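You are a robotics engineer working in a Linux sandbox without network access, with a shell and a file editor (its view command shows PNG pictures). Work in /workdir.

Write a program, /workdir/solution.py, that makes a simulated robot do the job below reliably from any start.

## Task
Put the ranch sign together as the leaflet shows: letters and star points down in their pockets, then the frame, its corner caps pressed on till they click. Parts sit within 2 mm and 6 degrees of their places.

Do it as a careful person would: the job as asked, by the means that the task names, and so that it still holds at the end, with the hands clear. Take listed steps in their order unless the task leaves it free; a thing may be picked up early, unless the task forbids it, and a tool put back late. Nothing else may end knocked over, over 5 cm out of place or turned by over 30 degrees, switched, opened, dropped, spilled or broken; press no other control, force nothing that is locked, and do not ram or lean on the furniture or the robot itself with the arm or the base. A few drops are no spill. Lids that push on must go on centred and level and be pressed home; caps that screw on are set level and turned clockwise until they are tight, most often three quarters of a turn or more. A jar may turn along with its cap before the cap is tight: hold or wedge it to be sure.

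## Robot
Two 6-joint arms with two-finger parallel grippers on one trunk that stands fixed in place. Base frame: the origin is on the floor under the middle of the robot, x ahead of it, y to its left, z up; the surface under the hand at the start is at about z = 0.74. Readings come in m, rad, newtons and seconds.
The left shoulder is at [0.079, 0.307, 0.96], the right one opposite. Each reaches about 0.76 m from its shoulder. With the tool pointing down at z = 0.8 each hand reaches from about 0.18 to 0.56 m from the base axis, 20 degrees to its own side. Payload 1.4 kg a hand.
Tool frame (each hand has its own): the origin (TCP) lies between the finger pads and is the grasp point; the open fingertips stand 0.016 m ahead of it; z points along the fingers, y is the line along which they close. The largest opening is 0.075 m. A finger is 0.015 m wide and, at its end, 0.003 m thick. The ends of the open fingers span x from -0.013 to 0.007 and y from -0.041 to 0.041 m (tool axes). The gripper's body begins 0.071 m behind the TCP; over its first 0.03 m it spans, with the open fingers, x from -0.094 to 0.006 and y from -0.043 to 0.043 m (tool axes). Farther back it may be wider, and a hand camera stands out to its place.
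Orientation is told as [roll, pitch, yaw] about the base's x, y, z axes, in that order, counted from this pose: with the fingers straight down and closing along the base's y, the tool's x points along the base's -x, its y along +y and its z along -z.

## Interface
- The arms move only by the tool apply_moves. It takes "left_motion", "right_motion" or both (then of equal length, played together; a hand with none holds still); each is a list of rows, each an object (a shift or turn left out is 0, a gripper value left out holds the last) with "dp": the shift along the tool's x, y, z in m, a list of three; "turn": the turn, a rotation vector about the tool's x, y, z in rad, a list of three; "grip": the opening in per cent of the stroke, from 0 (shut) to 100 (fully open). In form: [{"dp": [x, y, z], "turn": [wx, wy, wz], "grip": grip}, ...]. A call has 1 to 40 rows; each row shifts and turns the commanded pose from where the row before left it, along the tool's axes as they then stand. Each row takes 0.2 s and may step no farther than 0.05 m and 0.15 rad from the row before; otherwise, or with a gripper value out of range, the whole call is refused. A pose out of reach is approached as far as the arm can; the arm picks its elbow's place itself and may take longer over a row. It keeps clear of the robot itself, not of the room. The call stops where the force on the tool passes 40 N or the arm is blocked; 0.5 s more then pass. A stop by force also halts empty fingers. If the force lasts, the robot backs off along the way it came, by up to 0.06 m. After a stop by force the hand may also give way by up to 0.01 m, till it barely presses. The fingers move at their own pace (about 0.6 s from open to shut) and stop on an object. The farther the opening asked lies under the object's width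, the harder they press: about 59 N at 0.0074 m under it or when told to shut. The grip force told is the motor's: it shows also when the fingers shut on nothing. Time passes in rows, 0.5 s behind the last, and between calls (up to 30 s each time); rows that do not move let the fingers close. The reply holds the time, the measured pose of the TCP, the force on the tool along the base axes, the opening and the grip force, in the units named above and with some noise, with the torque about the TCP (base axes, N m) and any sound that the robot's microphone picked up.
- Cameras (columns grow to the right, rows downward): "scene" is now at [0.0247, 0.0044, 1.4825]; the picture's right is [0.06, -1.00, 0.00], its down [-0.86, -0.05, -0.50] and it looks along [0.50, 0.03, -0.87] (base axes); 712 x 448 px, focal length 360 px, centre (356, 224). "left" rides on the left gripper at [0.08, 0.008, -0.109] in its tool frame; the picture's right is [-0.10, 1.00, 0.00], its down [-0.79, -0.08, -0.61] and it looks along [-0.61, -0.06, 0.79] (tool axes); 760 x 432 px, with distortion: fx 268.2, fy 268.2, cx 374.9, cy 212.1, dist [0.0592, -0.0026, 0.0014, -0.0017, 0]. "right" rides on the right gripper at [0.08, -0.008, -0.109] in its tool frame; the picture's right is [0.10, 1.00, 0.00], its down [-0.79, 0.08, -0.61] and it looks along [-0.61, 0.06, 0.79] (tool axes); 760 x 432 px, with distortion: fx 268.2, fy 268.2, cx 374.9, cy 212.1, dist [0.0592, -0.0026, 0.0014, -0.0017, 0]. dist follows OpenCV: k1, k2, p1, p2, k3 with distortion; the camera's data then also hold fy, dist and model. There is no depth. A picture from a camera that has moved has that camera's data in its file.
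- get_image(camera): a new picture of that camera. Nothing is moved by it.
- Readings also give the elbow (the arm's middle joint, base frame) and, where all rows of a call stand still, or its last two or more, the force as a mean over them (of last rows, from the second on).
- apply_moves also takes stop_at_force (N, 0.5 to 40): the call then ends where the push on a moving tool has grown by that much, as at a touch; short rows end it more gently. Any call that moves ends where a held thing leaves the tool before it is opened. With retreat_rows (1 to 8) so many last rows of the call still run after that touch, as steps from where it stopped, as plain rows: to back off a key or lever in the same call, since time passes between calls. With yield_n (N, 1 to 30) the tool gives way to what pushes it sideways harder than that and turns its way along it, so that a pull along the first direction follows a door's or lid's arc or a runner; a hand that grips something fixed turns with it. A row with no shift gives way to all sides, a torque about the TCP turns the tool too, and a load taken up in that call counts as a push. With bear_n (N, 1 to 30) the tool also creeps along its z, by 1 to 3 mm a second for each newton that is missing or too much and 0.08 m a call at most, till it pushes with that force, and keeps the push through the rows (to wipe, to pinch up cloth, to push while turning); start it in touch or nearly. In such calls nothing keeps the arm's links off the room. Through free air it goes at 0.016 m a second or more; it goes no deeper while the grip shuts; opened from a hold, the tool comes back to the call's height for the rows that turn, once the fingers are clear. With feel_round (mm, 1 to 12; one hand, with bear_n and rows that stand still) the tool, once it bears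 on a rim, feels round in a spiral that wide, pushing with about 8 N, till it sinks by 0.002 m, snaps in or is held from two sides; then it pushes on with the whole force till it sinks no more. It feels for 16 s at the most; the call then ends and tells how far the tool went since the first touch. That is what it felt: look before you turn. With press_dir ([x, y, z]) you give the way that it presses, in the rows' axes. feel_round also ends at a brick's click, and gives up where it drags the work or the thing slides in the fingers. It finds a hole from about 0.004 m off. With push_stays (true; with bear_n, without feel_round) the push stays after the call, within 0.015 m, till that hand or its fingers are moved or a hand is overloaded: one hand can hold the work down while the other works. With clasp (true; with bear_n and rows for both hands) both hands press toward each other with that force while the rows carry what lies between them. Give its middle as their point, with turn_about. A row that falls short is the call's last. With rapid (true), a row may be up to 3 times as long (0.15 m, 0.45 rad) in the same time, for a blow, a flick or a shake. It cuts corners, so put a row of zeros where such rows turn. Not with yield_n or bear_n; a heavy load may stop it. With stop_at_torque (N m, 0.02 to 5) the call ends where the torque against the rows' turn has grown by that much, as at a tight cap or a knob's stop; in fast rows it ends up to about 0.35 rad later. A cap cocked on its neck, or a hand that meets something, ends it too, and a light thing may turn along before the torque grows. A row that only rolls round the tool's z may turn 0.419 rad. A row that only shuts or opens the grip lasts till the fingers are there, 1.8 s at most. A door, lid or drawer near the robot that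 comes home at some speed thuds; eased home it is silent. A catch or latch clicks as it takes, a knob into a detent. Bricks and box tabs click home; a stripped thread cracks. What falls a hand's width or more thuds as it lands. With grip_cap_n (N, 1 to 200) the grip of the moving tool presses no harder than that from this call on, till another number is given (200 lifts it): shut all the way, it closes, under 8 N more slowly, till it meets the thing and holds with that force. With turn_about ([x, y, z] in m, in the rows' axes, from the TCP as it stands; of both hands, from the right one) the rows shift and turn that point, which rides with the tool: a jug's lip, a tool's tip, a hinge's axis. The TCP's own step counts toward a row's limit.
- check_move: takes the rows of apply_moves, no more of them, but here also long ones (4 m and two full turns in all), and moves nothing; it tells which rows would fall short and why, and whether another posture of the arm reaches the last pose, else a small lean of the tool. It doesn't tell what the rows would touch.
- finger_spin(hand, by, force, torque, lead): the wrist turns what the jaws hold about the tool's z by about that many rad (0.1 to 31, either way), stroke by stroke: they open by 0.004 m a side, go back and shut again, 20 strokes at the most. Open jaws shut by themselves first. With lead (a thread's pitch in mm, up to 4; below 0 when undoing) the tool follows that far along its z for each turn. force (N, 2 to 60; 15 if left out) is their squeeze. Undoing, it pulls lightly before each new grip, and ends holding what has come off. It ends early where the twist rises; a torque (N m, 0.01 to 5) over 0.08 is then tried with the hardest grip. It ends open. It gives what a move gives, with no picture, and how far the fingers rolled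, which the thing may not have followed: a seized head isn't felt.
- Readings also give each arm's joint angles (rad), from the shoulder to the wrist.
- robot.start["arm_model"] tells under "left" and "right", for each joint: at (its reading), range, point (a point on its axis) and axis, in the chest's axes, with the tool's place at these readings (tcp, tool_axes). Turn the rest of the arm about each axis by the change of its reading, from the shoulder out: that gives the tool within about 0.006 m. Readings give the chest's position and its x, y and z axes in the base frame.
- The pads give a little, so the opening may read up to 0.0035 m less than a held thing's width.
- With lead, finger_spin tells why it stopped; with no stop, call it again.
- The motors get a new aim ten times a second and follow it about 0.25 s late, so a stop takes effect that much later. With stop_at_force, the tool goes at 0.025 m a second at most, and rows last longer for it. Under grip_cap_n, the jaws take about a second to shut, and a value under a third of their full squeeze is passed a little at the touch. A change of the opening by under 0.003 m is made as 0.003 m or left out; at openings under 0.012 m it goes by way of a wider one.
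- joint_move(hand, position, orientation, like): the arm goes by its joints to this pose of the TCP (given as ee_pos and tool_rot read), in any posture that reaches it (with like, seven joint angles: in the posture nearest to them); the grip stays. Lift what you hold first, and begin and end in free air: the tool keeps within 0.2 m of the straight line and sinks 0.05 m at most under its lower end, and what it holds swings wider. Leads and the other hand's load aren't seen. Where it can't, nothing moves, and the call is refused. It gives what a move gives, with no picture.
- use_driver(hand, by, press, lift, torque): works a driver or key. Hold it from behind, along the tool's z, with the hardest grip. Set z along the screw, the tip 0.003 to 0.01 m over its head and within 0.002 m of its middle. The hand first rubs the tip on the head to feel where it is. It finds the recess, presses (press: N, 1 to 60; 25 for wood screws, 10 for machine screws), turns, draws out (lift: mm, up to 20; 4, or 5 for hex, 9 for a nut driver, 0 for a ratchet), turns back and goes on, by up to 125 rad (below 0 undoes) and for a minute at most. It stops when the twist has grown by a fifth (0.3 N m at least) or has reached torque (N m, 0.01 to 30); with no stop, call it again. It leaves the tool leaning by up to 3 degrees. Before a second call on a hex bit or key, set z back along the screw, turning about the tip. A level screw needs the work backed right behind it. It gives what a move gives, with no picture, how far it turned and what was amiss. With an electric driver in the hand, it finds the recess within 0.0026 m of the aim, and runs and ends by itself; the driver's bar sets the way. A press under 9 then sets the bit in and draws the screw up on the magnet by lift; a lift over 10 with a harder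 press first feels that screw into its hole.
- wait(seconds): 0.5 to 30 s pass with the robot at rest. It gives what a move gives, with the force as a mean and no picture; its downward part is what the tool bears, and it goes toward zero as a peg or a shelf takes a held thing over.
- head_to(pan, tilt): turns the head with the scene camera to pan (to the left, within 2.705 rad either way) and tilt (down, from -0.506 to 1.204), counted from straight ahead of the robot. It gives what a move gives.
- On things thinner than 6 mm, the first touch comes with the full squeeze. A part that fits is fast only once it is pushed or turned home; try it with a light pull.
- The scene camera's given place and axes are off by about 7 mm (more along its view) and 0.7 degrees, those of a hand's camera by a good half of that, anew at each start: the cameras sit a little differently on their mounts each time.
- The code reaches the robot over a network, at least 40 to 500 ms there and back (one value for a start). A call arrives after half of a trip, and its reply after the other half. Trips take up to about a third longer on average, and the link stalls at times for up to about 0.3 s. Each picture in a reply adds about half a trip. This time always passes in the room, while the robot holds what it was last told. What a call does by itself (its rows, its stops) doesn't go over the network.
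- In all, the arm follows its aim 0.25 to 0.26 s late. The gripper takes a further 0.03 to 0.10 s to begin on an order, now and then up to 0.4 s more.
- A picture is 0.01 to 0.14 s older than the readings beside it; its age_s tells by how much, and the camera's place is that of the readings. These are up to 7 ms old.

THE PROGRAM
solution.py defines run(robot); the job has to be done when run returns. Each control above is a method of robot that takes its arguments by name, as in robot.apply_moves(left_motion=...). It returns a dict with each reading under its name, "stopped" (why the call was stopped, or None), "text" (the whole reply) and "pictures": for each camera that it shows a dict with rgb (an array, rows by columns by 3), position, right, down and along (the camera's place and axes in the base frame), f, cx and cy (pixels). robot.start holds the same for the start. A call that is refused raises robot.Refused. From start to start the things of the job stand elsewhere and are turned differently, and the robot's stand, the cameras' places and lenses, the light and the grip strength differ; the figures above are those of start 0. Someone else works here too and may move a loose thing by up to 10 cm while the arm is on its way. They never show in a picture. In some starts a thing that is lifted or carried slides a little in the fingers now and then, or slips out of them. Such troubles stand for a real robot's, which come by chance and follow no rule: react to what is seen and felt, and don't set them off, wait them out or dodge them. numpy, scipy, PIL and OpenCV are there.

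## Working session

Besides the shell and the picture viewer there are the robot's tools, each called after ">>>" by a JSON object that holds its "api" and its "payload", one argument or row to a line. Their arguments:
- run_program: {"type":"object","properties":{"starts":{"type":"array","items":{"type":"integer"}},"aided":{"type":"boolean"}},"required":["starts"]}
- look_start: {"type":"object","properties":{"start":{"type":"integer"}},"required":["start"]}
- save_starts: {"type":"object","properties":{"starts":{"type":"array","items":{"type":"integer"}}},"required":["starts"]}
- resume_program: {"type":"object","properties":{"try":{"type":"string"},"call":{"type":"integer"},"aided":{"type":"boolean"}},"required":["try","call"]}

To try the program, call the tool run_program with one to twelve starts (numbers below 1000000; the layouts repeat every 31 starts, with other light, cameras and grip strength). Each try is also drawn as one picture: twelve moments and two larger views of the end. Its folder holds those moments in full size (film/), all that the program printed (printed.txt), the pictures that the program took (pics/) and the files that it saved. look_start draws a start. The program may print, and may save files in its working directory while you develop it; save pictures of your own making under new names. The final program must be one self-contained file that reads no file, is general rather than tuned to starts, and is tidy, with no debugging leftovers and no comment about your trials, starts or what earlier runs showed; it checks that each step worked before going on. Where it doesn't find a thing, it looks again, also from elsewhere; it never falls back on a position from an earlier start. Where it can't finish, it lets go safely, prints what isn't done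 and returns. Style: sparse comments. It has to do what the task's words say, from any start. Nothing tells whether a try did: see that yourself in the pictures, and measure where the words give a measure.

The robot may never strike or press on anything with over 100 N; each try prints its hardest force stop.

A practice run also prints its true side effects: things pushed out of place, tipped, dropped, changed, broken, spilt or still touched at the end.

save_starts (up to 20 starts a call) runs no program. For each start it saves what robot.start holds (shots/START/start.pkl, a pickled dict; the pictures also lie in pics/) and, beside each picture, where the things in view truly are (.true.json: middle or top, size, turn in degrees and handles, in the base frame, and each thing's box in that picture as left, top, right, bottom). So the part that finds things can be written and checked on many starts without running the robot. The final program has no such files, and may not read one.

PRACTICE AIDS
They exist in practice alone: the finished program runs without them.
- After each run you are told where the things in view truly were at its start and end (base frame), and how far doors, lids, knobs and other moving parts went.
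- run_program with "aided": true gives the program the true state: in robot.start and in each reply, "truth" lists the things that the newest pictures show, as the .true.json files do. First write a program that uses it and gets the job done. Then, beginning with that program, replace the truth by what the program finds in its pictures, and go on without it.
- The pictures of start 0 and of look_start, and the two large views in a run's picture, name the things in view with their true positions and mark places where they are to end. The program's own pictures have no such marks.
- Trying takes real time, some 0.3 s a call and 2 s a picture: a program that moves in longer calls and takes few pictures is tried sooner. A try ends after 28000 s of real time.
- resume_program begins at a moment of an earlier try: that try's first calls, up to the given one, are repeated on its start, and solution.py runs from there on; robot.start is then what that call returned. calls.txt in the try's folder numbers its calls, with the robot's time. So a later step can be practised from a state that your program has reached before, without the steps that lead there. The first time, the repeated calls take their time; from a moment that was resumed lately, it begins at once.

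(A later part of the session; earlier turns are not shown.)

```bash
cd /workdir; cat src/c_parts.py | sed -n 55,177p; sed -n 1,260p src/i_job.py
```

```text
class Kind:
    """A sort of part. Its frame lies in the middle of its underside; period is its symmetry about z."""

    def __init__(self, name, shape, outline, height, period, places=(), sunk=None, whole=None):
        self.name, self.shape, self.period, self.whole = name, shape.done(), period, whole or self
        self.sunk = sunk.done() if sunk else self.shape
        self.outline, self.height = np.array(outline, float) * MM, height * MM
        self.radius, self.tall = np.linalg.norm(self.outline, axis=1).max(), height > 30
        self.places = [flat(x * MM, y * MM, z * MM, yaw) for x, y, z, yaw in places]
        moments = cv2.moments(np.float32(outline))
        self.hub = np.array([moments["m10"], moments["m01"], 0]) / moments["m00"] * MM


def hull(points):
    return points[cv2.convexHull(np.float32(points), returnPoints=False)[:, 0]]


def tumbled(kind, down, onward, pinch, period=2 * np.pi, headings=(90, 270)):
    """The part lying with the side down underneath. Rolled over toward its -x, it gets to lie on the side onward."""
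    z = -np.array(down) / norm(down)
    y = np.cross(onward, z) / norm(np.cross(onward, z))
    R, shape = np.array([np.cross(y, z), y, z]), Shape()
    V = kind.shape.V @ R.T
    origin = np.r_[(V.min(0) + V.max(0))[:2] / 2, V[:, 2].min()]
    shape.V, shape.faces = V - origin, list(kind.shape.faces)
    low = np.flatnonzero(kind.shape.V[:, 2] == 0)
    shape.face([list(run[::-1]) for run in np.split(low, np.flatnonzero(np.diff(low) > 1) + 1)], shape.faces[0][1], 1)
    lie = Kind(kind.name, shape, hull(shape.V[:, :2] / MM), shape.V[:, 2].max() / MM, period, whole=kind)
    lie.upright, lie.endwise, (x, y, _) = pose(R, -origin), headings[0] == 0, R @ pinch - origin / MM
    lie.pinches = [(x, 0, heading) if lie.endwise else (0, y, heading) for heading in headings]
    return lie


def tumbled_letters(kind):
    """The letter on each of its broad edges, and face down if that makes it look different."""
    lies = [tumbled(kind, (*down, 0), (0, 0, -1), (*pinch, 9), 2 * np.pi / looks) for down, pinch, looks in {
        "R": (((-1, 0), (13, 9), 1), ((45, 2), (-14.5, 0), 1), ((0, -1), (-3, 21), 1), ((0, 1), (-14.5, -21), 1)),
        "A": (((0, -1), (0, 20), 2), ((52, 14), (-13.5, -19), 1)),
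        "N": (((-1, 0), (14.5, 0), 1), ((0, -1), (-14, 21), 1)),
        "C": (((-1, 0), (14.5, 14), 2), ((1, 0), (-14.5, 0), 2), ((0, -1), (0, 20), 1)),
        "H": (((-1, 0), (14.5, 0), 2), ((0, -1), (14.5, 21), 2))}[kind.name]]
    if kind.name in "RN":
        lies.append(tumbled(kind, (0, 0, 1), (1, 0, 0), (-14.5, 0, 9), kind.period, (0, 180)))
    for lie in lies:
        painted, lit = lie.shape.layers[:, None] > 0, lie.shape.normals[:, 2:].clip(0, 1)
        lie.shape.colours = np.where(painted, np.multiply(CREAM, 0.6 + 0.4 * lit), np.multiply(LETTER_SIDE, 1 + 0.75 * lit))
    return lies


def tumbled_rails(kind, half, lap_on_top):
    """The rail lying along y, on its side and on its back."""
    steps = np.array([(8, half - 22.3), (0, half - 22.3), (0, half), (-8, half)])
    side = Shape().prism(np.vstack([steps, steps[::-1] * (1, -1)]) * (-1 if lap_on_top else 1), 0, 22, WOOD, WOOD_SIDE)
    back = rail_shape(half, not lap_on_top)
    back.V = back.V @ rz(np.pi / 2).T
    lies = [Kind(kind.name, side, box(8, half), 22, 2 * np.pi, whole=kind),
            Kind(kind.name, back, box(11, half), 16, np.pi, whole=kind)]
    for lie in lies:
        lie.endwise, lie.pinches = False, [(0, 50 - half, 90), (0, half - 50, 270)]
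    return lies


LETTER_KINDS = [Kind(name, letter_shape(name, 0), LETTERS[name][0], 18, 2 * np.pi / (1 + (name in "NH")),
                     [(51 * (k - 2), -53.62, -POCKET, 0)], letter_shape(name, POCKET))
                for k, name in enumerate(LETTERS)]
STAR = Kind("star point", star_shape(0), KITE, 23, 2 * np.pi,
            [(-27.8 * np.sin(a), 30.3 + 27.8 * np.cos(a), -POCKET, a) for a in np.arange(5) * 72 * DEG],
            star_shape(POCKET))
SHORT = Kind("short rail", rail_shape(114, False), box(114, 11), 16, np.pi,
             [(x, 0, 0, np.pi / 2) for x in (149, -149)])
LONG = Kind("long rail", rail_shape(160, True), box(160, 11), 16, np.pi, [(0, y, 0, 0) for y in (103, -103)])
CAP = Kind("cap", Shape().lathe([(9.9, 0), (9.9, 11.7), (8.6, 13.7), (5.2, 15.5), (0.5, 16)], IRON, IRON),
           circle(10), 16, 0, [(x, y, 16, 0) for x, y in PINS])
KINDS = LETTER_KINDS + [STAR, SHORT, LONG, CAP]
RAILS = (SHORT, LONG)
TUMBLED = [tumbled(CAP, (1, 0, 0), (0, 0, -1), (0, 0, 8)), tumbled(CAP, (0, 0, 1), (1, 0, 0), (0, 0, 8), 0, (0, 180))]
TUMBLED += [tumbled(STAR, down, onward, (0, y, 20)) for s in (-1, 1) for down, onward, y in (
    ((0.955 * s, 0.296, 0), (0, 0, -1), -9), ((0.434 * s, 0.134, 0.891), (0.955 * s, 0.296, 0), -8.2),
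    ((0.813 * s, -0.582, 0), (0, 0, -1), -6))]
TUMBLED += tumbled_rails(SHORT, 114, False) + tumbled_rails(LONG, 160, True)
TUMBLED += [lie for kind in LETTER_KINDS for lie in tumbled_letters(kind)]


def board_shape():
    pockets = [grown(LETTERS[k.name][0], 0.27) + k.places[0][:2, 3] / MM for k in LETTER_KINDS]
    pockets += [KITE_POCKET @ T[:2, :2].T + T[:2, 3] / MM for T in STAR.places]
    s = Shape().prism(box(178.9, 132.8), -17.5, -8.4, (205, 150, 90), (120, 80, 40))
    s.face([s.ring(box(140, 95), -POCKET)], (160, 100, 55), 2)
    return s.prism(box(160, 114.2), -8.4, 0, (105, 72, 52), (40, 22, 12), 3, pockets, -POCKET).done()


def pin_shape(foot):
    return Shape().lathe([(4, foot), (4, PIN_TOP - 1), (3, PIN_TOP)], (130, 100, 55), (235, 195, 135)).done()


BOARD, PIN = board_shape(), {foot: pin_shape(foot) for foot in (0, 8, 16)}

# The left gripper's outlines as its camera sees them (tool axes, mm), each with the way it goes as the jaws open.
PALM = [(0, [(-0.1, -39.7, -70.7), (0.5, 42.9, -70.8), (-0.5, 42.9, -79.7), (-14.3, 52.2, -83.5),
             (-13.9, 53.2, -120), (-13.8, -47.8, -120), (-17.8, -47.1, -74.1), (2.4, -35.4, -75.6)]),
        (1, [(5.7, -35, -64.8), (7.9, -32.2, -64.5), (5.9, 23.9, -63.1), (4.1, 25.3, -69.1), (-23.5, 25.5, -69),
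             (-18.2, -35.6, -70.2), (7.3, -34.9, -69.6)])]
FINGERS = [(-1, [(6, -0.2, 15.6), (6.2, -2.8, 15.5), (6.6, -7.4, -12.1), (6.9, -24.7, -54.2), (7, -24.6, -62.3),
                 (-44.3, -24.6, -62.4), (-46.7, 5.2, -62.5), (-52.3, -1.9, -40.8), (-17.5, -0.2, 1.6),
                 (-4.5, 0, 15.5)]),
           (1, [(6.2, 0.1, 14.9), (-4.4, 0.1, 15.3), (-17.6, 0.1, 0.9), (-45.1, 1.9, -30.6), (-40.6, -2.4, -61.8),
                (4, 25.4, -69.2), (6.2, 23.7, -49.7), (6.7, 7.5, -12.2), (6.3, 2.7, 15.7)])]


def gripper_shape(outlines, sign, width):
    s = Shape()
    for way, line in outlines:
        P = (np.array(line) * MM + (0, way * width / 2, 0)) * (1, sign, 1)
        facing = np.cross(P, np.roll(P, -1, 0)).sum(0) @ (lens_place(sign)[:3, 3] - P.mean(0)) > 0
        s.face([s.points(P)[::1 if facing else -1]], (52, 50, 48), 0)
    return s.done()


def lens_place(sign):
    axes = [(-0.0979 * sign, 0.9952, 0), (-0.7862, -0.0774 * sign, -0.6131), (-0.6101, -0.06 * sign, 0.7901)]
    return tidy(pose(np.array(axes).T, (0.0803, 0.0079 * sign, -0.1088)))


# ---------------------------------------------------------------- the job

STAGES = (LETTER_KINDS, [STAR], [SHORT], [LONG], [CAP])
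PARKS = {"left": tool((0.28, 0.49, 1.08), 0.72, 0.7), "right": tool((0.33, -0.39, 1.08), -0.32, 0.7)}
HEAD_TURNS = ((0.0, 0.95), (0.25, 1.0), (-0.25, 0.9))
STILL = (0, 0, 0)
RUBS = ((0, 0), (4, 0), (-4, 0), (0, 0), (0, 4), (0, -4), (0, 0), (4, 0), (-4, 0), (0, 0))
SWEEP = ((4, 0, 0), (5, 12, -0.12), (10, -12, -0.35), (5, 0, -0.45))
MISHAPS = (Trouble, ValueError, IndexError, cv2.error)


class Job:
    def __init__(self, robot):
        self.link = Link(robot)
        self.arms = [Arm(self.link, side) for side in PARKS]
        self.bench, self.busy, self.last, self.stale = None, None, None, True
        self.ready, self.sour, self.setbacks, self.lost, self.flip = set(), Counter(), [], [], 1

    def move_to(self, arm, T, opening=None):
        arm.travel(T, self.bench.blocks(arm.held), opening)

    def park(self):
        if self.busy:
            self.move_to(self.busy, PARKS[self.busy.side])
        self.busy = None

    def look(self):
        """Finds the loose parts anew with the head's camera. Those that have moved are doubted."""
        self.park()
        hands = [apply(arm.at, HAND_POINTS + HAND_OPENS * arm.width) for arm in self.arms]
        first, before = self.bench is None, []
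        if not first:
            before = self.bench.loose()
            self.bench.parts = [p for p in self.bench.parts if p.place is not None or p.sure]
        for pan, tilt in HEAD_TURNS:
            self.link.call("head_to", pan=pan, tilt=tilt)
            survey = Survey(self.link.picture("scene"), self.bench, hands)
            if survey.camera is not None:
                break
        else:
            raise Trouble("the board isn't in sight")
        bench, found = survey.bench, survey.loose_parts()
        for part in found:
            part.doubted |= not first and not any(alike(part, p) for p in before if not p.doubted)
        bench.parts += found
        self.lost += [p for p in before if not any(alike(p, other) for other in bench.parts)]
        bench.others = survey.obstacles(bench.parts)
        self.bench, self.stale = bench, False
        note('look', bench.board[:2, 3], len(bench.parts), len(bench.others), bool(bench.leaflet), [(p.kind.name, (KINDS + TUMBLED).index(p.kind), round(float(p.score), 2), p.doubted) for p in found if p.score < 0.7 or p.doubted])  #DEV

    def search(self, kinds):
        """Looks with the hands' cameras for parts that the head's doesn't show: where they were, then all over."""
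        for part in self.lost[::-1]:
            if part.kind.whole in self.bench.lacking(kinds):
                self.lost.remove(part)
                self.bench.parts.append(part)
                return self.examine(part)
        for arm in sorted(self.arms, key=lambda arm: arm is not self.busy):
            self.use(arm)
            for far, heading, lean in ((0.34, -0.5, 0), (0.38, 0.15, 0), (0.5, -0.2, 0.4)):
                spot = arm.body.shoulder + rz(heading * arm.sign) @ (far, 0, -0.03)
                self.move_to(arm, tool(spot, heading * arm.sign, lean), 0)
                sight = Sight(self.bench, arm)
                sight.board(1)
                hand = apply(arm.at, np.vstack([shape.V for shape in sight.hand]))
                found = Survey(sight.view, self.bench, [hand], arm.body.camera(), kinds).loose_parts()
                note('search', [(p.kind.name, round(float(p.score), 2), p.T[:2, 3]) for p in found])  #DEV
                for part in found:
                    part.doubted = True
                self.bench.parts += found
                if found:
                    return
        self.bench.ruled_out, self.stale = [], True

    def examine(self, part):
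        """Sees from close by how a doubted part lies, or rules it out."""
        used, guess, bench = [], Part(part.kind, part.T), self.bench
        note('%.0f' % self.link.now['clock'], 'EXAMINE', part.kind.name, part.T[:2, 3], end=' ')  #DEV
        self.setbacks.append(guess)
        for _ in range(2):
            arm, T = viewpoint(bench, self.arms, self.busy, part.T[:3, 3], used)
            self.use(arm)
            self.move_to(arm, T, STROKE)
            sight = Sight(bench, arm)
            sight.board(1)
            if sight.recognise(part):
                note('is', ([part.kind.whole] + TUMBLED).index(part.kind), truth_of(part, part.T))  #DEV
                if not part.sure and bench.pinned(part) and part.T[2, 3] < FACE_Z + 0.002:
                    part.place, part.T = bench.pinned(part)
                part.sure, part.doubted = True, False
                bench.others = [other for other in bench.others if other.beside(part.T[:3, 3]) > 0.01]
                return
            part.kind, part.T, used = guess.kind, guess.T, [T]
        note('RULED OUT', truth_of(part, part.T))  #DEV
        bench.parts.remove(part)
        bench.ruled_out.append(guess)
        self.stale = True

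    def use(self, arm):
        """Lets this arm work; the first time, it looks at the board from several sides to learn where it is."""
        if self.busy is not arm:
            self.park()
        self.busy = arm
        if arm in self.ready:
            return
        way = (self.bench.board[:3, 3] - arm.body.shoulder)[:2]
        far, heading, seen = norm(way), np.arctan2(way[1], way[0]), 0
        for k, (short, most, z, turn, lean) in enumerate(((0.12, 0.42, 0.89, 0, 0), (0.05, 0.47, 0.84, 0.7, 0),
                                                          (0.05, 0.47, 0.84, -0.7, 0), (0, 0.58, 0.83, 0, 0.55))):
            spot = arm.body.shoulder[:2] + way / far * np.clip(far - short, 0.27, most)
            poses = np.array([tool((*spot, z), heading + turn * arm.sign, lean + 0.15 * more) for more in range(4)])
            self.move_to(arm, poses[np.argmin(strain(arm, poses, 0.012) + np.arange(4))])
            sight = Sight(self.bench, arm)
            if k == 0:
                sight.own_hand()
            seen += sight.board(8)
        note('calibrated', arm.side, seen)  #DEV
        if seen < 3:
            raise Trouble("the hand's camera doesn't find the board")
        self.ready.add(arm)

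    def find(self, arm, part, T, opening):
        """Goes to the tool pose T and finds the part from there."""
        self.move_to(arm, T, opening)
        sight = Sight(self.bench, arm)
        sight.board(1)
        start = part.T
        for loose in (5, 12):
            turn = bool(part.kind.period) * loose * 0.025 / max(part.kind.radius, 0.025) + 0.01
            arm.body.mark(start, spread(loose, loose, 0, 0, 0, turn))
            if sight.lying(part):
                return
        raise Trouble("the part isn't where it was")

    def lies_as_thought(self, move):
        """Looks at a part from where it is to be taken, which tells its sides apart best."""
        arm, part, lie = move.arm, move.part, move.part.kind
        self.move_to(arm, shift(z=RISE) @ move.start @ move.hold, STROKE)
        sight = Sight(self.bench, arm)
        sight.board(1)
        if not sight.recognise(part):
            part.kind, part.T = lie, move.start
        return part.kind is lie and abs(lie.period and wrap(yaw_of(inv(move.start) @ part.T), lie.period)) < 0.7

    def take(self, move):
        arm, part, grasp, hold = move.arm, move.part, move.grasp, move.hold
        part.T = move.start
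        gap = room(self.bench.blocks(part), np.array([part.T @ hold]), grasp.width + 0.008)[0]
        spare = np.clip(0.006 + 2 * gap, 0.005, 0.014) + 0.012 * tilt_of(move.skew)
        self.find(arm, part, shift(z=RISE) @ part.T @ hold, grasp.width + spare)
        pinch = apply(inv(grasp.T), grasp.pinch)
        arm.lower(part.T @ hold, pinch)
        Sight(self.bench, arm).lying(part)
        if arm.land(part.T @ hold, pinch) > 0.005:
            raise Trouble("the fingers don't get down round the part")
        for force in (12, 200):
            arm.grip(0, force)
            note('w%.1f' % ((arm.width - grasp.width) * 1e3), end=' ')  #DEV
            if not -0.004 - 0.005 * (part.kind in TUMBLED) < arm.width - grasp.width < (0.002 if force > 12 else 0.005):
                arm.grip(grasp.width + 0.01)
                raise Trouble("the fingers didn't close on the part")
        note()  #DEV
        arm.held, arm.grasp = part, grasp.squeezed(inv(arm.at) @ part.T)
        arm.taken, self.link.clicked = arm.grasp, False

    def hover(self, arm, T):
        """Brings the held part to T and measures it and the board from there."""
        T = T @ inv(arm.grasp)
        if norm((arm.at - T)[:2, 3]) < 0.02:
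            arm.go(shift(z=T[2, 3] - arm.at[2, 3]) @ arm.at, 0.01)
            arm.go(T)
        else:
            self.move_to(arm, T)
        if arm.width < 0.009:
            raise Trouble("the part has left the fingers")
        sight = Sight(self.bench, arm)
        sight.board()
        if arm.held.kind not in TUMBLED:
            sight.in_hand()

    def let_go(self, arm, T, spare):
        part, arm.held = arm.held, None
        part.T, part.sure = T, True
        arm.grip(arm.width + spare)
        arm.go(shift(z=RISE) @ arm.at, 0.012)

    def set_down(self, arm, T):
        """Sets the held part on the table. A tilted one is pulled over as the jaws, just ajar, are drawn off it."""
        self.hover(arm, shift(z=0.012) @ T)
        down, middle, push = shift(z=-0.001) @ T @ inv(arm.grasp), arm.grasp[:3, 3], (0, 0, -2.5)
        arm.work([(4, down, STILL, middle), (3, down, push, middle)])
        note('down', mmdeg(inv(T) @ arm.at @ arm.grasp))  #DEV
        if tilt_of(T) < 0.1:
            return self.let_go(arm, level(arm.at @ arm.grasp, T[2, 3]), 0.009)
        part, arm.held, way = arm.held, None, T[:3, 2] * (1, 1, 0)
        part.T = T
        self.doubt(part)
        steps = [(3, down, push, middle), (12, shift(*WITHDRAWAL * way) @ down, push + 2.8 * way, middle)]
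        arm.work(steps, opening=arm.width + 0.003)
        arm.go(shift(z=RISE) @ arm.at, 0.012)

    def doubt(self, part):
        part.sure, part.doubted, self.stale = False, True, True

    def seat(self, arm, goal, entry):
        """Dips one corner into the pocket, slides it home, lays the part level and wiggles it down."""
        back, corner, middle = inv(arm.grasp), apply(arm.grasp, entry.point), arm.grasp[:3, 3]
        axes = goal[:3, :3] @ np.array([-entry.across, -entry.along, (0, 0, -1), np.cross(entry.across, (0, 0, 1))]).T
        home = (0, 0, -POCKET, 0)
        steps = [(5, (1, 1, -1, 1), (0, 0, 0, 0), corner), (2, (1, 1, -1.2, 1), (0, 0, 2.5, 0), corner),
                 (4, (0, 1, -2.5, 1), (3, 0.5, 2.5, 0), corner), (4, (0, 0, -4, 1), (1.5, 3.5, 3, 0), corner),
                 (5, (0, 0, -POCKET, 0.4), (2, 2, 4, 0), corner), (3, home, (0, 0, 5, 0), middle)]
        steps += [(2, (*home, yaw), (a, 0, 6, b), middle)
                  for yaw, a, b in ((2, -2.5, 0), (-2, 0, 2.5), (-2, 2.5, 0), (2, 0, -2.5))]
        steps += [(3, home, (0, 0, 2, 0), middle)]
        arm.work([(rows, goal @ entry.pose(*state) @ back, axes @ force, point) for rows, state, force, point in steps])
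        note('end', mmdeg(inv(goal) @ arm.at @ arm.grasp), truth_of(arm.held, goal), end=' ')  #DEV
        return (arm.at @ arm.grasp - goal)[2, 3] < (0.002 if arm.held.kind is STAR else 0.0032)

    def thread(self, arm, goal, entry):
        """Catches the pin with the part's near hole, then any other pin with its far hole, and sinks it."""
        back, mouth, span = inv(arm.grasp), apply(arm.grasp, entry.point), -2 * entry.point[0]
        axes, link, bias = goal[:3, :3] * (entry.way, 1, -1), self.link, np.zeros(3)

        def play(steps, share=0.0):
            """Tells where the hole's mouth has got to, counted from the pin's top as the entry counts."""
            point, aim = apply(arm.grasp, entry.point + (share * span, 0, 0)), shift(*axes @ bias * MM) @ goal
            arm.work([(rows, aim @ entry.pose(*state) @ back, axes @ force, point) for rows, state, force in steps])
            at = (apply(inv(goal) @ arm.at, mouth) - (entry.point[0], 0, entry.top)) * (entry.way, 1, 1) / MM
            note('(%.1f %.1f %.1f)' % tuple(at), end=' ')  #DEV
            return at

        def wiggle(state, side, down, y=0.0):
            return [(1, state, (side * np.cos(a), side * np.sin(a) + y, down)) for a in np.arange(1, 9) * np.pi / 4]

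        for y in (0, 2.2, -2.2):
            for again in range(3):
                *spot, touch = play([(3, (-3.5, y, 4, 1), STILL)] * bool(y or again) + [(5, (-3.5, y, -2.5, 1), STILL)])
                miss = np.subtract(spot, (-3.5, y))
                bias[:2] = np.clip(bias[:2] - 0.6 * miss, -7, 7)
                if -3 < miss[0] < 2.5 and abs(miss[1]) < 2:
                    break
            note('S', end='')  #DEV
            steps, beyond = [(1, (-3.5, y, touch, 1), (0, 0, 1.8))], (5, y, touch - 1.2, 1)
            for push in (1.5, 3.5, 5.5):
                if play(steps + [(6 if steps else 3, beyond, (push, 0, 1.8))])[0] > -1.5:
                    break
                steps = []
            level_off = (1.5, y, min(touch, 0) - 6, 0.4 * bool(span))
            steps = [(4, level_off, (1.5, 0, 2.5)), *wiggle(level_off, 1.5, 2.5), (1, level_off, (0, 0, 1.5))]
            *spot, sunk = play(steps)
            caught = sunk < max(min(touch - 3.2, -3.5), -6)
            if caught or link.clicked:
                break
        if not link.clicked and (not caught or norm(spot) > 6.5):
            play([(3, (0, 0, 3, 0.5), STILL)])
            return link.clicked
        if not span:
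```

```bash
cd /workdir; sed -n 260,500p src/i_job.py; cat dev/devblock.py | head -120
```

```text
        if not span:
            for force in (12, 20, 28):
                if not link.clicked:
                    play([(4, (0, 0, -8.5, 0), (0, 0, force)), (1, (0, 0, -8.5, 0), (0, 0, force))])
            play([(3, (0, 0, -8.5, 0), (0, 0, 1))])
            if not link.clicked:
                play([(3, (0, 0, -4, 0), STILL)])
            return link.clicked
        swing = self.flip * MM / span
        play([(rows, (0, 0, -6.5, tilt, aside * swing), (0, 0, 1.5)) for rows, aside, tilt in SWEEP], 0.3)
        tilt, outward = SWEEP[-1][2], np.sign(axes[:, 1] @ (goal - self.bench.board)[:3, 3])
        yaw = outward * 0.012 * (arm.held.kind is LONG)
        end = (0, 0, -entry.depth, tilt, yaw)
        shoves = [(3, (way, 0, -entry.depth, tilt - 0.05 * k, yaw), (4 * way, outward, 3))
                  for k, way in enumerate((1, -1, 1, -1))]
        rest = (3, (0, 0, -entry.depth, 0), (0, 0, 1))
        play([(6, end, (0, 0, 1.5)), *wiggle(end, 3, 2.5, outward), *shoves, rest], 0.1)
        note('end', mmdeg(inv(goal) @ arm.at @ arm.grasp), truth_of(arm.held, goal), end=' ')  #DEV
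        return norm((arm.at @ arm.grasp - goal)[:2, 3]) < 0.0065

    def coax(self, move):
        """Feels for the pin with the held end of a rail whose other end is on its pin, and works it down."""
        arm, part, goal = move.arm, move.part, move.end
        near, far = holes(part.kind)
        point, back, span = apply(arm.grasp, near), shift(*-far) @ inv(arm.grasp), norm(far - near) / MM

        def play(sink, steps):
            height = max(apply(inv(goal) @ arm.at, point)[2] / MM - sink, 0)
            arm.work([(rows, goal @ pose(rz(-y / span) @ ry(height / span), far) @ back, goal[:3, :3] @ force, point)
                      for rows, y, force in steps])
            note('(%.1f %.1f %.1f)' % tuple((apply(inv(goal) @ arm.at, point) - near) / MM), truth_of(part, goal), end=' ')  #DEV
            return height

        for push in (0, 3, -3, 1.5, -1.5, 4, -4):
            if not play(4, [(4, 5, (push, 1, -2.5)), (8, -5, (push, -1, -2.5)), (4, 0, (push, 0, -2.5))]):
                break
        play(0, [(3, 0, (0, 0, -1))])
        part.place = move.place
        self.let_go(arm, goal, 0.005)
        self.inspect([part])

    def fit_in(self, move):
        arm, part, goal = move.arm, move.part, move.end
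        for k in range(3):
            entry = move.entries[k % len(move.entries)]
            note('  try', ENTRIES[part.kind].index(entry), end=' ')  #DEV
            self.hover(arm, goal @ entry.hover)
            clicked = part.kind is CAP and self.link.clicked
            if clicked or (self.seat if isinstance(entry, Entry) else self.thread)(arm, goal, entry):
                note('HOME')  #DEV
                part.place = move.place
                self.let_go(arm, goal, 0.005)
                if part.kind is not CAP and not self.shows_home(arm, [part]):
                    self.inspect([part])
                if part.kind in RAILS and part.place is None:
                    self.flip = -self.flip
                note('  LEFT', part.place is not None, truth_of(part, goal))  #DEV
                return
            note('FAIL')  #DEV
        raise Trouble("the part doesn't go in")

    def shows_home(self, arm, parts):
        """Those of these placed parts that the hand's camera shows flat down in their places."""
        sight = Sight(self.bench, arm)
        arm.body.P[21:27, 21:27] += np.diag(spread(1, 1, 1, 0.3, 0.3, 0.3) ** 2)
        found, home = sight.board(), []
        for part in parts:
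            rise, part.shown = sight.rise(part)
            if found and rise < (0.003 if part.kind in RAILS else 0.0023):
                home.append(part)
        return home

    def inspect(self, parts):
        """Looks at each end of these placed parts; what doesn't show home from two sides is loose again."""
        spots = [(p, apply(p.T, (x, 0, 0))) for p in parts
                 for x in ((-0.8 * p.kind.radius, 0.8 * p.kind.radius) if p.kind in RAILS else (0,))]
        doubted = []
        while spots:
            part, point = spots[0]
            arm, T = viewpoint(self.bench, self.arms, self.busy, point, [T for p, T in doubted if p is part])
            self.use(arm)
            self.move_to(arm, T, STROKE)
            near = [spot for spot in spots if norm(spot[1] - point) < 0.065]
            home = self.shows_home(arm, {p for p, _ in near})
            note('inspected', part.kind.name, len(home), len(near))  #DEV
            spots = [s for s in spots if not (s[0] in home and any(s is n for n in near))]
            if part not in home:
                doubted.append((part, T))
                if sum(p is part for p, _ in doubted) == 2:
                    note('LOOSE', part.kind.name, truth_of(part, part.T))  #DEV
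                    part.T, part.place, part.doubted = part.shown, None, True
                    spots = [s for s in spots if s[0] is not part]

    def put_down(self, move):
        """Gets rid of a part that is still in the hand."""
        arm, part = move.arm, move.part
        try:
            if part.kind is CAP and self.link.clicked:
                part.place = move.place
                self.let_go(arm, move.end, 0.005)
            elif arm.width > move.grasp.width - 0.009:
                planner = Planner(self.bench, self.arms, part, self.sour)
                way = planner.refuge(np.where([hold == (arm, move.grasp) for hold in planner.holds], 0, np.inf))
                self.set_down(arm, way[1] if way else move.start)
        except MISHAPS:
            arm.grip(move.grasp.width + 0.01)
        finally:
            arm.held = None

    def carry(self, move):
        arm, part = move.arm, move.part
        note('%.0f' % self.link.now['clock'], part.kind.name, arm.side, 'lean', round(move.grasp.lean / DEG), *['SKEW', round(tilt_of(move.skew) / DEG)] * bool(tilt_of(move.skew) > .01), 'to', move.place, end=' ')  #DEV
        self.use(arm)
        try:
            handled_rail = part.kind in RAILS and part.sure and not self.bench.pinned(part)
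            if (part.kind in TUMBLED or handled_rail) and not self.lies_as_thought(move):
                note('OTHER LIE')  #DEV
                return
            self.take(move)
            if move.place is None:
                self.set_down(arm, move.end)
            elif move.entries:
                self.fit_in(move)
            else:
                self.coax(move)
            self.last = part
        except MISHAPS:
            note('\nTROUBLE', *mishap())  #DEV
            self.sour[arm, move.grasp] += 2
            if arm.held:
                self.put_down(move)
            if part.place is None:
                self.doubt(part)
            self.stale = True

    def draw(self, drag):
        arm, part, tip = drag.arm, drag.part, drag.point
        note('%.0f' % self.link.now['clock'], 'DRAG', part.kind.name, arm.side, round(tilt_of(drag.hand @ pose(DOWN)) / DEG), part.T[:2, 3], drag.touch * 1e3, end=' ')  #DEV
        self.use(arm)
        try:
            self.find(arm, part, shift(z=0.035) @ drag.start, 0)
            arm.go(shift(z=0.01) @ drag.start)
            Sight(self.bench, arm).lying(part)
            note('over', (apply(arm.at, tip) - apply(drag.start, tip)) * 1e3, end=' ')  #DEV
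            down = np.array([0, 0, -2.0])
            arm.work([(4, drag.start, STILL, tip), (2, drag.start, down, tip)])
            note('on', (apply(arm.at, tip) - apply(drag.start, tip)) * 1e3, end=' ')  #DEV
            Sight(self.bench, arm)  #DEV
            arm.work([(14, drag.stroke @ drag.start, down - drag.out, tip)])
            note('off', (apply(arm.at, tip) - apply(drag.start, tip)) * 1e3)  #DEV
            Sight(self.bench, arm)  #DEV
            arm.go(shift(*RISE * np.array([0, 0, 1]) + 0.004 * drag.out) @ arm.at, 0.012)
        finally:
            self.doubt(part)

    def tamp(self, part, arm, press):
        """Rubs a rail that has stuck on its pins down into its place."""
        place, goal = self.bench.pinned(part)
        note('%.0f' % self.link.now['clock'], 'TAMP', arm.side, round(press.lean / DEG), mmdeg(inv(goal) @ part.T), end=' ')  #DEV
        self.use(arm)
        self.move_to(arm, shift(z=0.02) @ part.T @ press.T, 0)
        Sight(self.bench, arm).board(1)
        start, tip, down = part.T @ press.T, apply(inv(press.T), press.pinch), np.array([0, 0, -3.0])
        steps = [(4, shift(z=0.004) @ start, STILL, tip), (3, start, down, tip)]
        for spot in RUBS:
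            way = goal[:3, :2] @ spot
            steps.append((4, shift(*way * MM) @ goal @ press.T, down + 0.5 * way, tip))
        arm.work(steps)
        note(truth_of(part, goal))  #DEV
        arm.go(shift(z=RISE) @ arm.at, 0.012)
        part.T, part.place = goal, place
        self.inspect([part])

    def advance(self, kinds):
        """Takes one step with the handiest loose part of these kinds."""
        bench = self.bench
        tried = {p: sum(alike(p, spot) for spot in self.setbacks) for p in bench.loose(kinds)}
        parts = sorted(tried, key=lambda p: (tried[p] // 3, p is not self.last, p.T[2, 3] < FACE_Z - 0.01,
                                             KINDS.index(p.kind.whole), norm((p.T - bench.board)[:2, 3])))
        for part in parts:
            if part.doubted:
                return self.examine(part)
            pinned, turn = bench.pinned(part), tried[part] % 3
            move = pinned and turn == 1 and Planner(bench, self.arms, part, self.sour).by_higher_end()
            move = move or tried[part] % 5 != 4 and Planner(bench, self.arms, part, self.sour).best()
            stuck = part.kind is LONG and pinned and (turn == 2 or not move)
            press = stuck and best_press(bench, self.arms, part)
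            if press:
                return self.tamp(part, *press)
            if move:
                return self.carry(move)
        for part in parts:
            drag = not bench.pinned(part) and best_drag(bench, self.arms, part)
            if drag:
                return self.draw(drag)
        for part in parts:
            self.doubt(part)
        if not parts:
            self.search(kinds)

    def complete(self, kinds):
        """Works till all parts of these kinds show home."""
        checked, self.stale = False, True
        for _ in range(8 * sum(len(kind.places) for kind in kinds) + 24):
            try:
                if self.stale:
                    self.look()
                if self.bench.lacking(kinds):
                    checked = False
                    self.advance(kinds)
                elif checked or kinds == [CAP]:
                    return True
                else:
                    self.inspect([p for kind in kinds for p in self.bench.placed(kind).values()])
                    checked = True
            except MISHAPS:
                note('\nTROUBLE!', *mishap())  #DEV
                self.stale = True
        return False

    def run(self):
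        for arm in self.arms:
            try:
                arm.jump(PARKS[arm.side])
            except Trouble:
                arm.go(PARKS[arm.side], 0.04)
        done = all(self.complete(kinds) for kinds in dev_stages(STAGES))
        for _ in range(3):
            with suppress(*MISHAPS):
                self.park()
        if not done:
            lacking = Counter(kind.name for kind in (self.bench.lacking(KINDS) if self.bench else KINDS))
            listed = ", ".join(f"{name} x{n}" for name, n in lacking.items())
            print("Not done:", f"still to be placed are {listed}" if listed else "the last check didn't succeed")


def run(robot):
    Job(robot).run()


# ================================================================ DEV ONLY
import os, sys, pickle, time, traceback
np.set_printoptions(suppress=True, precision=3, linewidth=200)
_OUT, _LOG, _SIGHTS, _STATE = None, [], [], {}
def note(*a, **k):
    print(*[str(x).replace('  ', ' ').replace('  ', ' ') if isinstance(x, np.ndarray) else x for x in a], **k, file=_OUT, flush=True)
def mmdeg(T): return (to_vec(T) / spread(1, 1, 1, 1, 1, 1)).round(1)
def mishap():
    e = sys.exc_info()[1]
    return (str(e)[:110],) if isinstance(e, Trouble) else (traceback.format_exc(),)
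_RESTS = []
def keep_rest(a, n): _RESTS.append((a.side, n, a.goal.copy(), a.play.copy(), a.load.copy(), np.array([np.zeros(6) + t for t in a.trim]), a.body.q.copy(), bool(a.held), len(_LOG)))
def dev_stages(S): return [S[k] for k in _CFG.get('stages', range(5))]
def keep_sight(s):
    b, a = s.bench, s.arm
    _SIGHTS.append(dict(n=len(_LOG), side=a.side, z=a.body.z.copy(), P=a.body.P.copy(), q=a.body.q.copy(), spot=a.body.spot, width=a.width,
                        grasp=a.grasp, taken=a.taken, held=b.parts.index(a.held) if a.held in b.parts else None, board=b.board,
                        parts=[((KINDS + TUMBLED).index(p.kind), p.T, p.place) for p in b.parts], by=sys._getframe(2).f_code.co_name))
    note('#%d' % len(_LOG), end=' ')
_NAMES = {'wooden %s letter' % k.name.lower(): k for k in LETTER_KINDS}
_NAMES.update({'star point': STAR, 'short frame rail': SHORT, 'long frame rail': LONG, 'corner cap': CAP})
def truth_of(part, goal):
    T = [t for t in _LOG[-1]['reply'].get('truth', []) if _NAMES.get(t['name']) is part.kind.whole]
    if not T: return ''
    t = min(T, key=lambda t: norm(t['centre'] - goal[:3, 3]))
    return 'TRUTH z%.4f tilt %s' % (t['centre'][2], t['tilt']) + (' at %.4f %.4f turn %s' % (*t['centre'][:2], t.get('turn', t.get('yaw'))) if part.kind in RAILS else '') if norm(t['centre'] - goal[:3, 3]) < .04 else ''
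class Logged:
    def __init__(s, robot): s.robot, s.start, s.Refused = robot, robot.start, robot.Refused
    def __getattr__(s, name):
        def f(**k):
            r = getattr(s.robot, name)(**k); c = dict(r)
            if c.get('pictures'): c['pictures'] = {n: {a: b for a, b in p.items() if a != 'rgb'} for n, p in c['pictures'].items()}
            _LOG.append(dict(name=name, args=k, reply=c))
            if r.get('stopped'): note('STOP', r['stopped'][:150])
            if r.get('heard'): note('HEARD', r['heard'], end=' ')
            return r
        return f
_run = run
def run(robot):
    global _OUT
    _OUT, t0 = open('out.txt', 'w'), time.time()
    _modes()
    try: _run(Logged(robot))
    except Exception: traceback.print_exc(file=_OUT); print('CRASH')
    finally:
        note('\nreal', round(time.time() - t0), 'cpu', round(time.process_time()), 'clock', max(l['reply'].get('clock', 0) for l in _LOG))
        pickle.dump(dict(log=_LOG, sights=_SIGHTS, rests=_RESTS), open('log.pkl', 'wb'))
def _modes():
    if _CFG.get('until'):
        advance = Job.advance
        def limited(job, kinds):
            if job.link.now['clock'] > _CFG['until']: raise KeyError('time is up')
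            advance(job, kinds)
        Job.advance = limited
    if _CFG.get('far') or _CFG.get('only'):
        ignored, loose, look = [], Bench.loose, Job.look
        def far_look(job):
            first = job.bench is None
            look(job)
            if first and _CFG.get('only'):
                for p in job.bench.parts:
                    if min(norm(p.T[:2, 3] - xy) for xy in _CFG['only']) > .03: ignored.append(Part(p.kind, p.T))
                    else: p.doubted = True
            elif first:
                ignored.extend(Part(p.kind, p.T) for p in job.bench.parts if p.score < .68 or
                               min(norm((p.T[:3, 3] - a.body.shoulder)[:2]) for a in job.arms) < .63 or Planner(job.bench, job.arms, p, job.sour).best())
        Job.look = far_look
        Bench.loose = lambda b, kinds=KINDS: [p for p in loose(b, kinds) if kinds is KINDS or not any(alike(p, q) for q in ignored)]
        Bench.lacking = lambda b, kinds: [p.kind for p in b.loose(kinds)]
    if _CFG.get('drop'):
        fit_in, left = Job.fit_in, list(_CFG['drop'])
        def dropping(job, move):
            arm, part = move.arm, move.part
            todo = [d for d in left if d[0] == part.kind.name[:3]]
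            if not todo: return fit_in(job, move)
            left.remove(todo[0])
            _, how, height = todo[0]
            if how == 'place':
                T = shift(z=height) @ move.end @ to_pose([0.004, 0.01, 0, 0.2, 0.3, 0.2])
            else:
                planner = Planner(job.bench, job.arms, part, job.sour)
                A = shift(z=height) @ pose(rx(how * DEG) if part.kind in RAILS else ry(how * DEG))
                T = planner.refuge(np.where([hold == (arm, move.grasp) for hold in planner.holds], 0, np.inf), A)
                if not T: note('NO DROP SPOT'); return fit_in(job, move)
                T = T[1]
            job.hover(arm, T)
            arm.grip(0.06)
            arm.go(shift(*(0.03 * T[:3, 2] + (0, 0, 0.02))) @ arm.at)
            arm.held = None
            raise Trouble('DROPPED ON PURPOSE')
        Job.fit_in = dropping
    if _CFG.get('roll'):
        rolls, fake = [_CFG['roll']], {k: tumbled_rails(k, half, top)[1] for k, half, top in ((SHORT, 114, True), (LONG, 160, False))}
        advance0, thought = Job.advance, Job.lies_as_thought
        def advance(job, kinds):
            parts = job.bench.loose(kinds)
            if rolls[0] and all(p.kind in RAILS and not p.doubted for p in parts):
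                rolls[0] -= 1
                for part in parts:
                    kind, T = part.kind, part.T
                    part.kind, part.T = fake[kind], T @ pose(rz(-np.pi / 2)); TUMBLED.append(part.kind)
                    GRASPS[part.kind] = GRASPS[[k for k in TUMBLED if k.whole is kind][1]]
                    move = Planner(job.bench, job.arms, part, job.sour).best()
                    if move:
                        job.carry(move); note('ROLLED'); part.kind = [k for k in TUMBLED if k.whole is kind][1]; TUMBLED.pop(); return
                    part.kind, part.T = kind, T; TUMBLED.pop()
            job.setbacks.clear(); advance0(job, kinds)
        Job.advance = advance
        Job.lies_as_thought = lambda job, move: move.part.kind in fake.values() or thought(job, move)
    if _CFG.get('spill'):
        todo = {k: list(v) for k, v in _CFG['spill'].items()}
        advance1, thought1, fakes = Job.advance, Job.lies_as_thought, []
        SIDES = dict(r=((1, 0, 0), (-14.5, 0, 9)), l=((-1, 0, 0), (14.5, 0, 9)), b=((0, -1, 0), (0, 16, 9)), t=((0, 1, 0), (0, -19, 9)))
        def spilling(job, kinds):
            for part in job.bench.loose(kinds):
                steps = todo.get(part.kind.name)
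                if not steps: continue
                if part.doubted: return job.examine(part)
```

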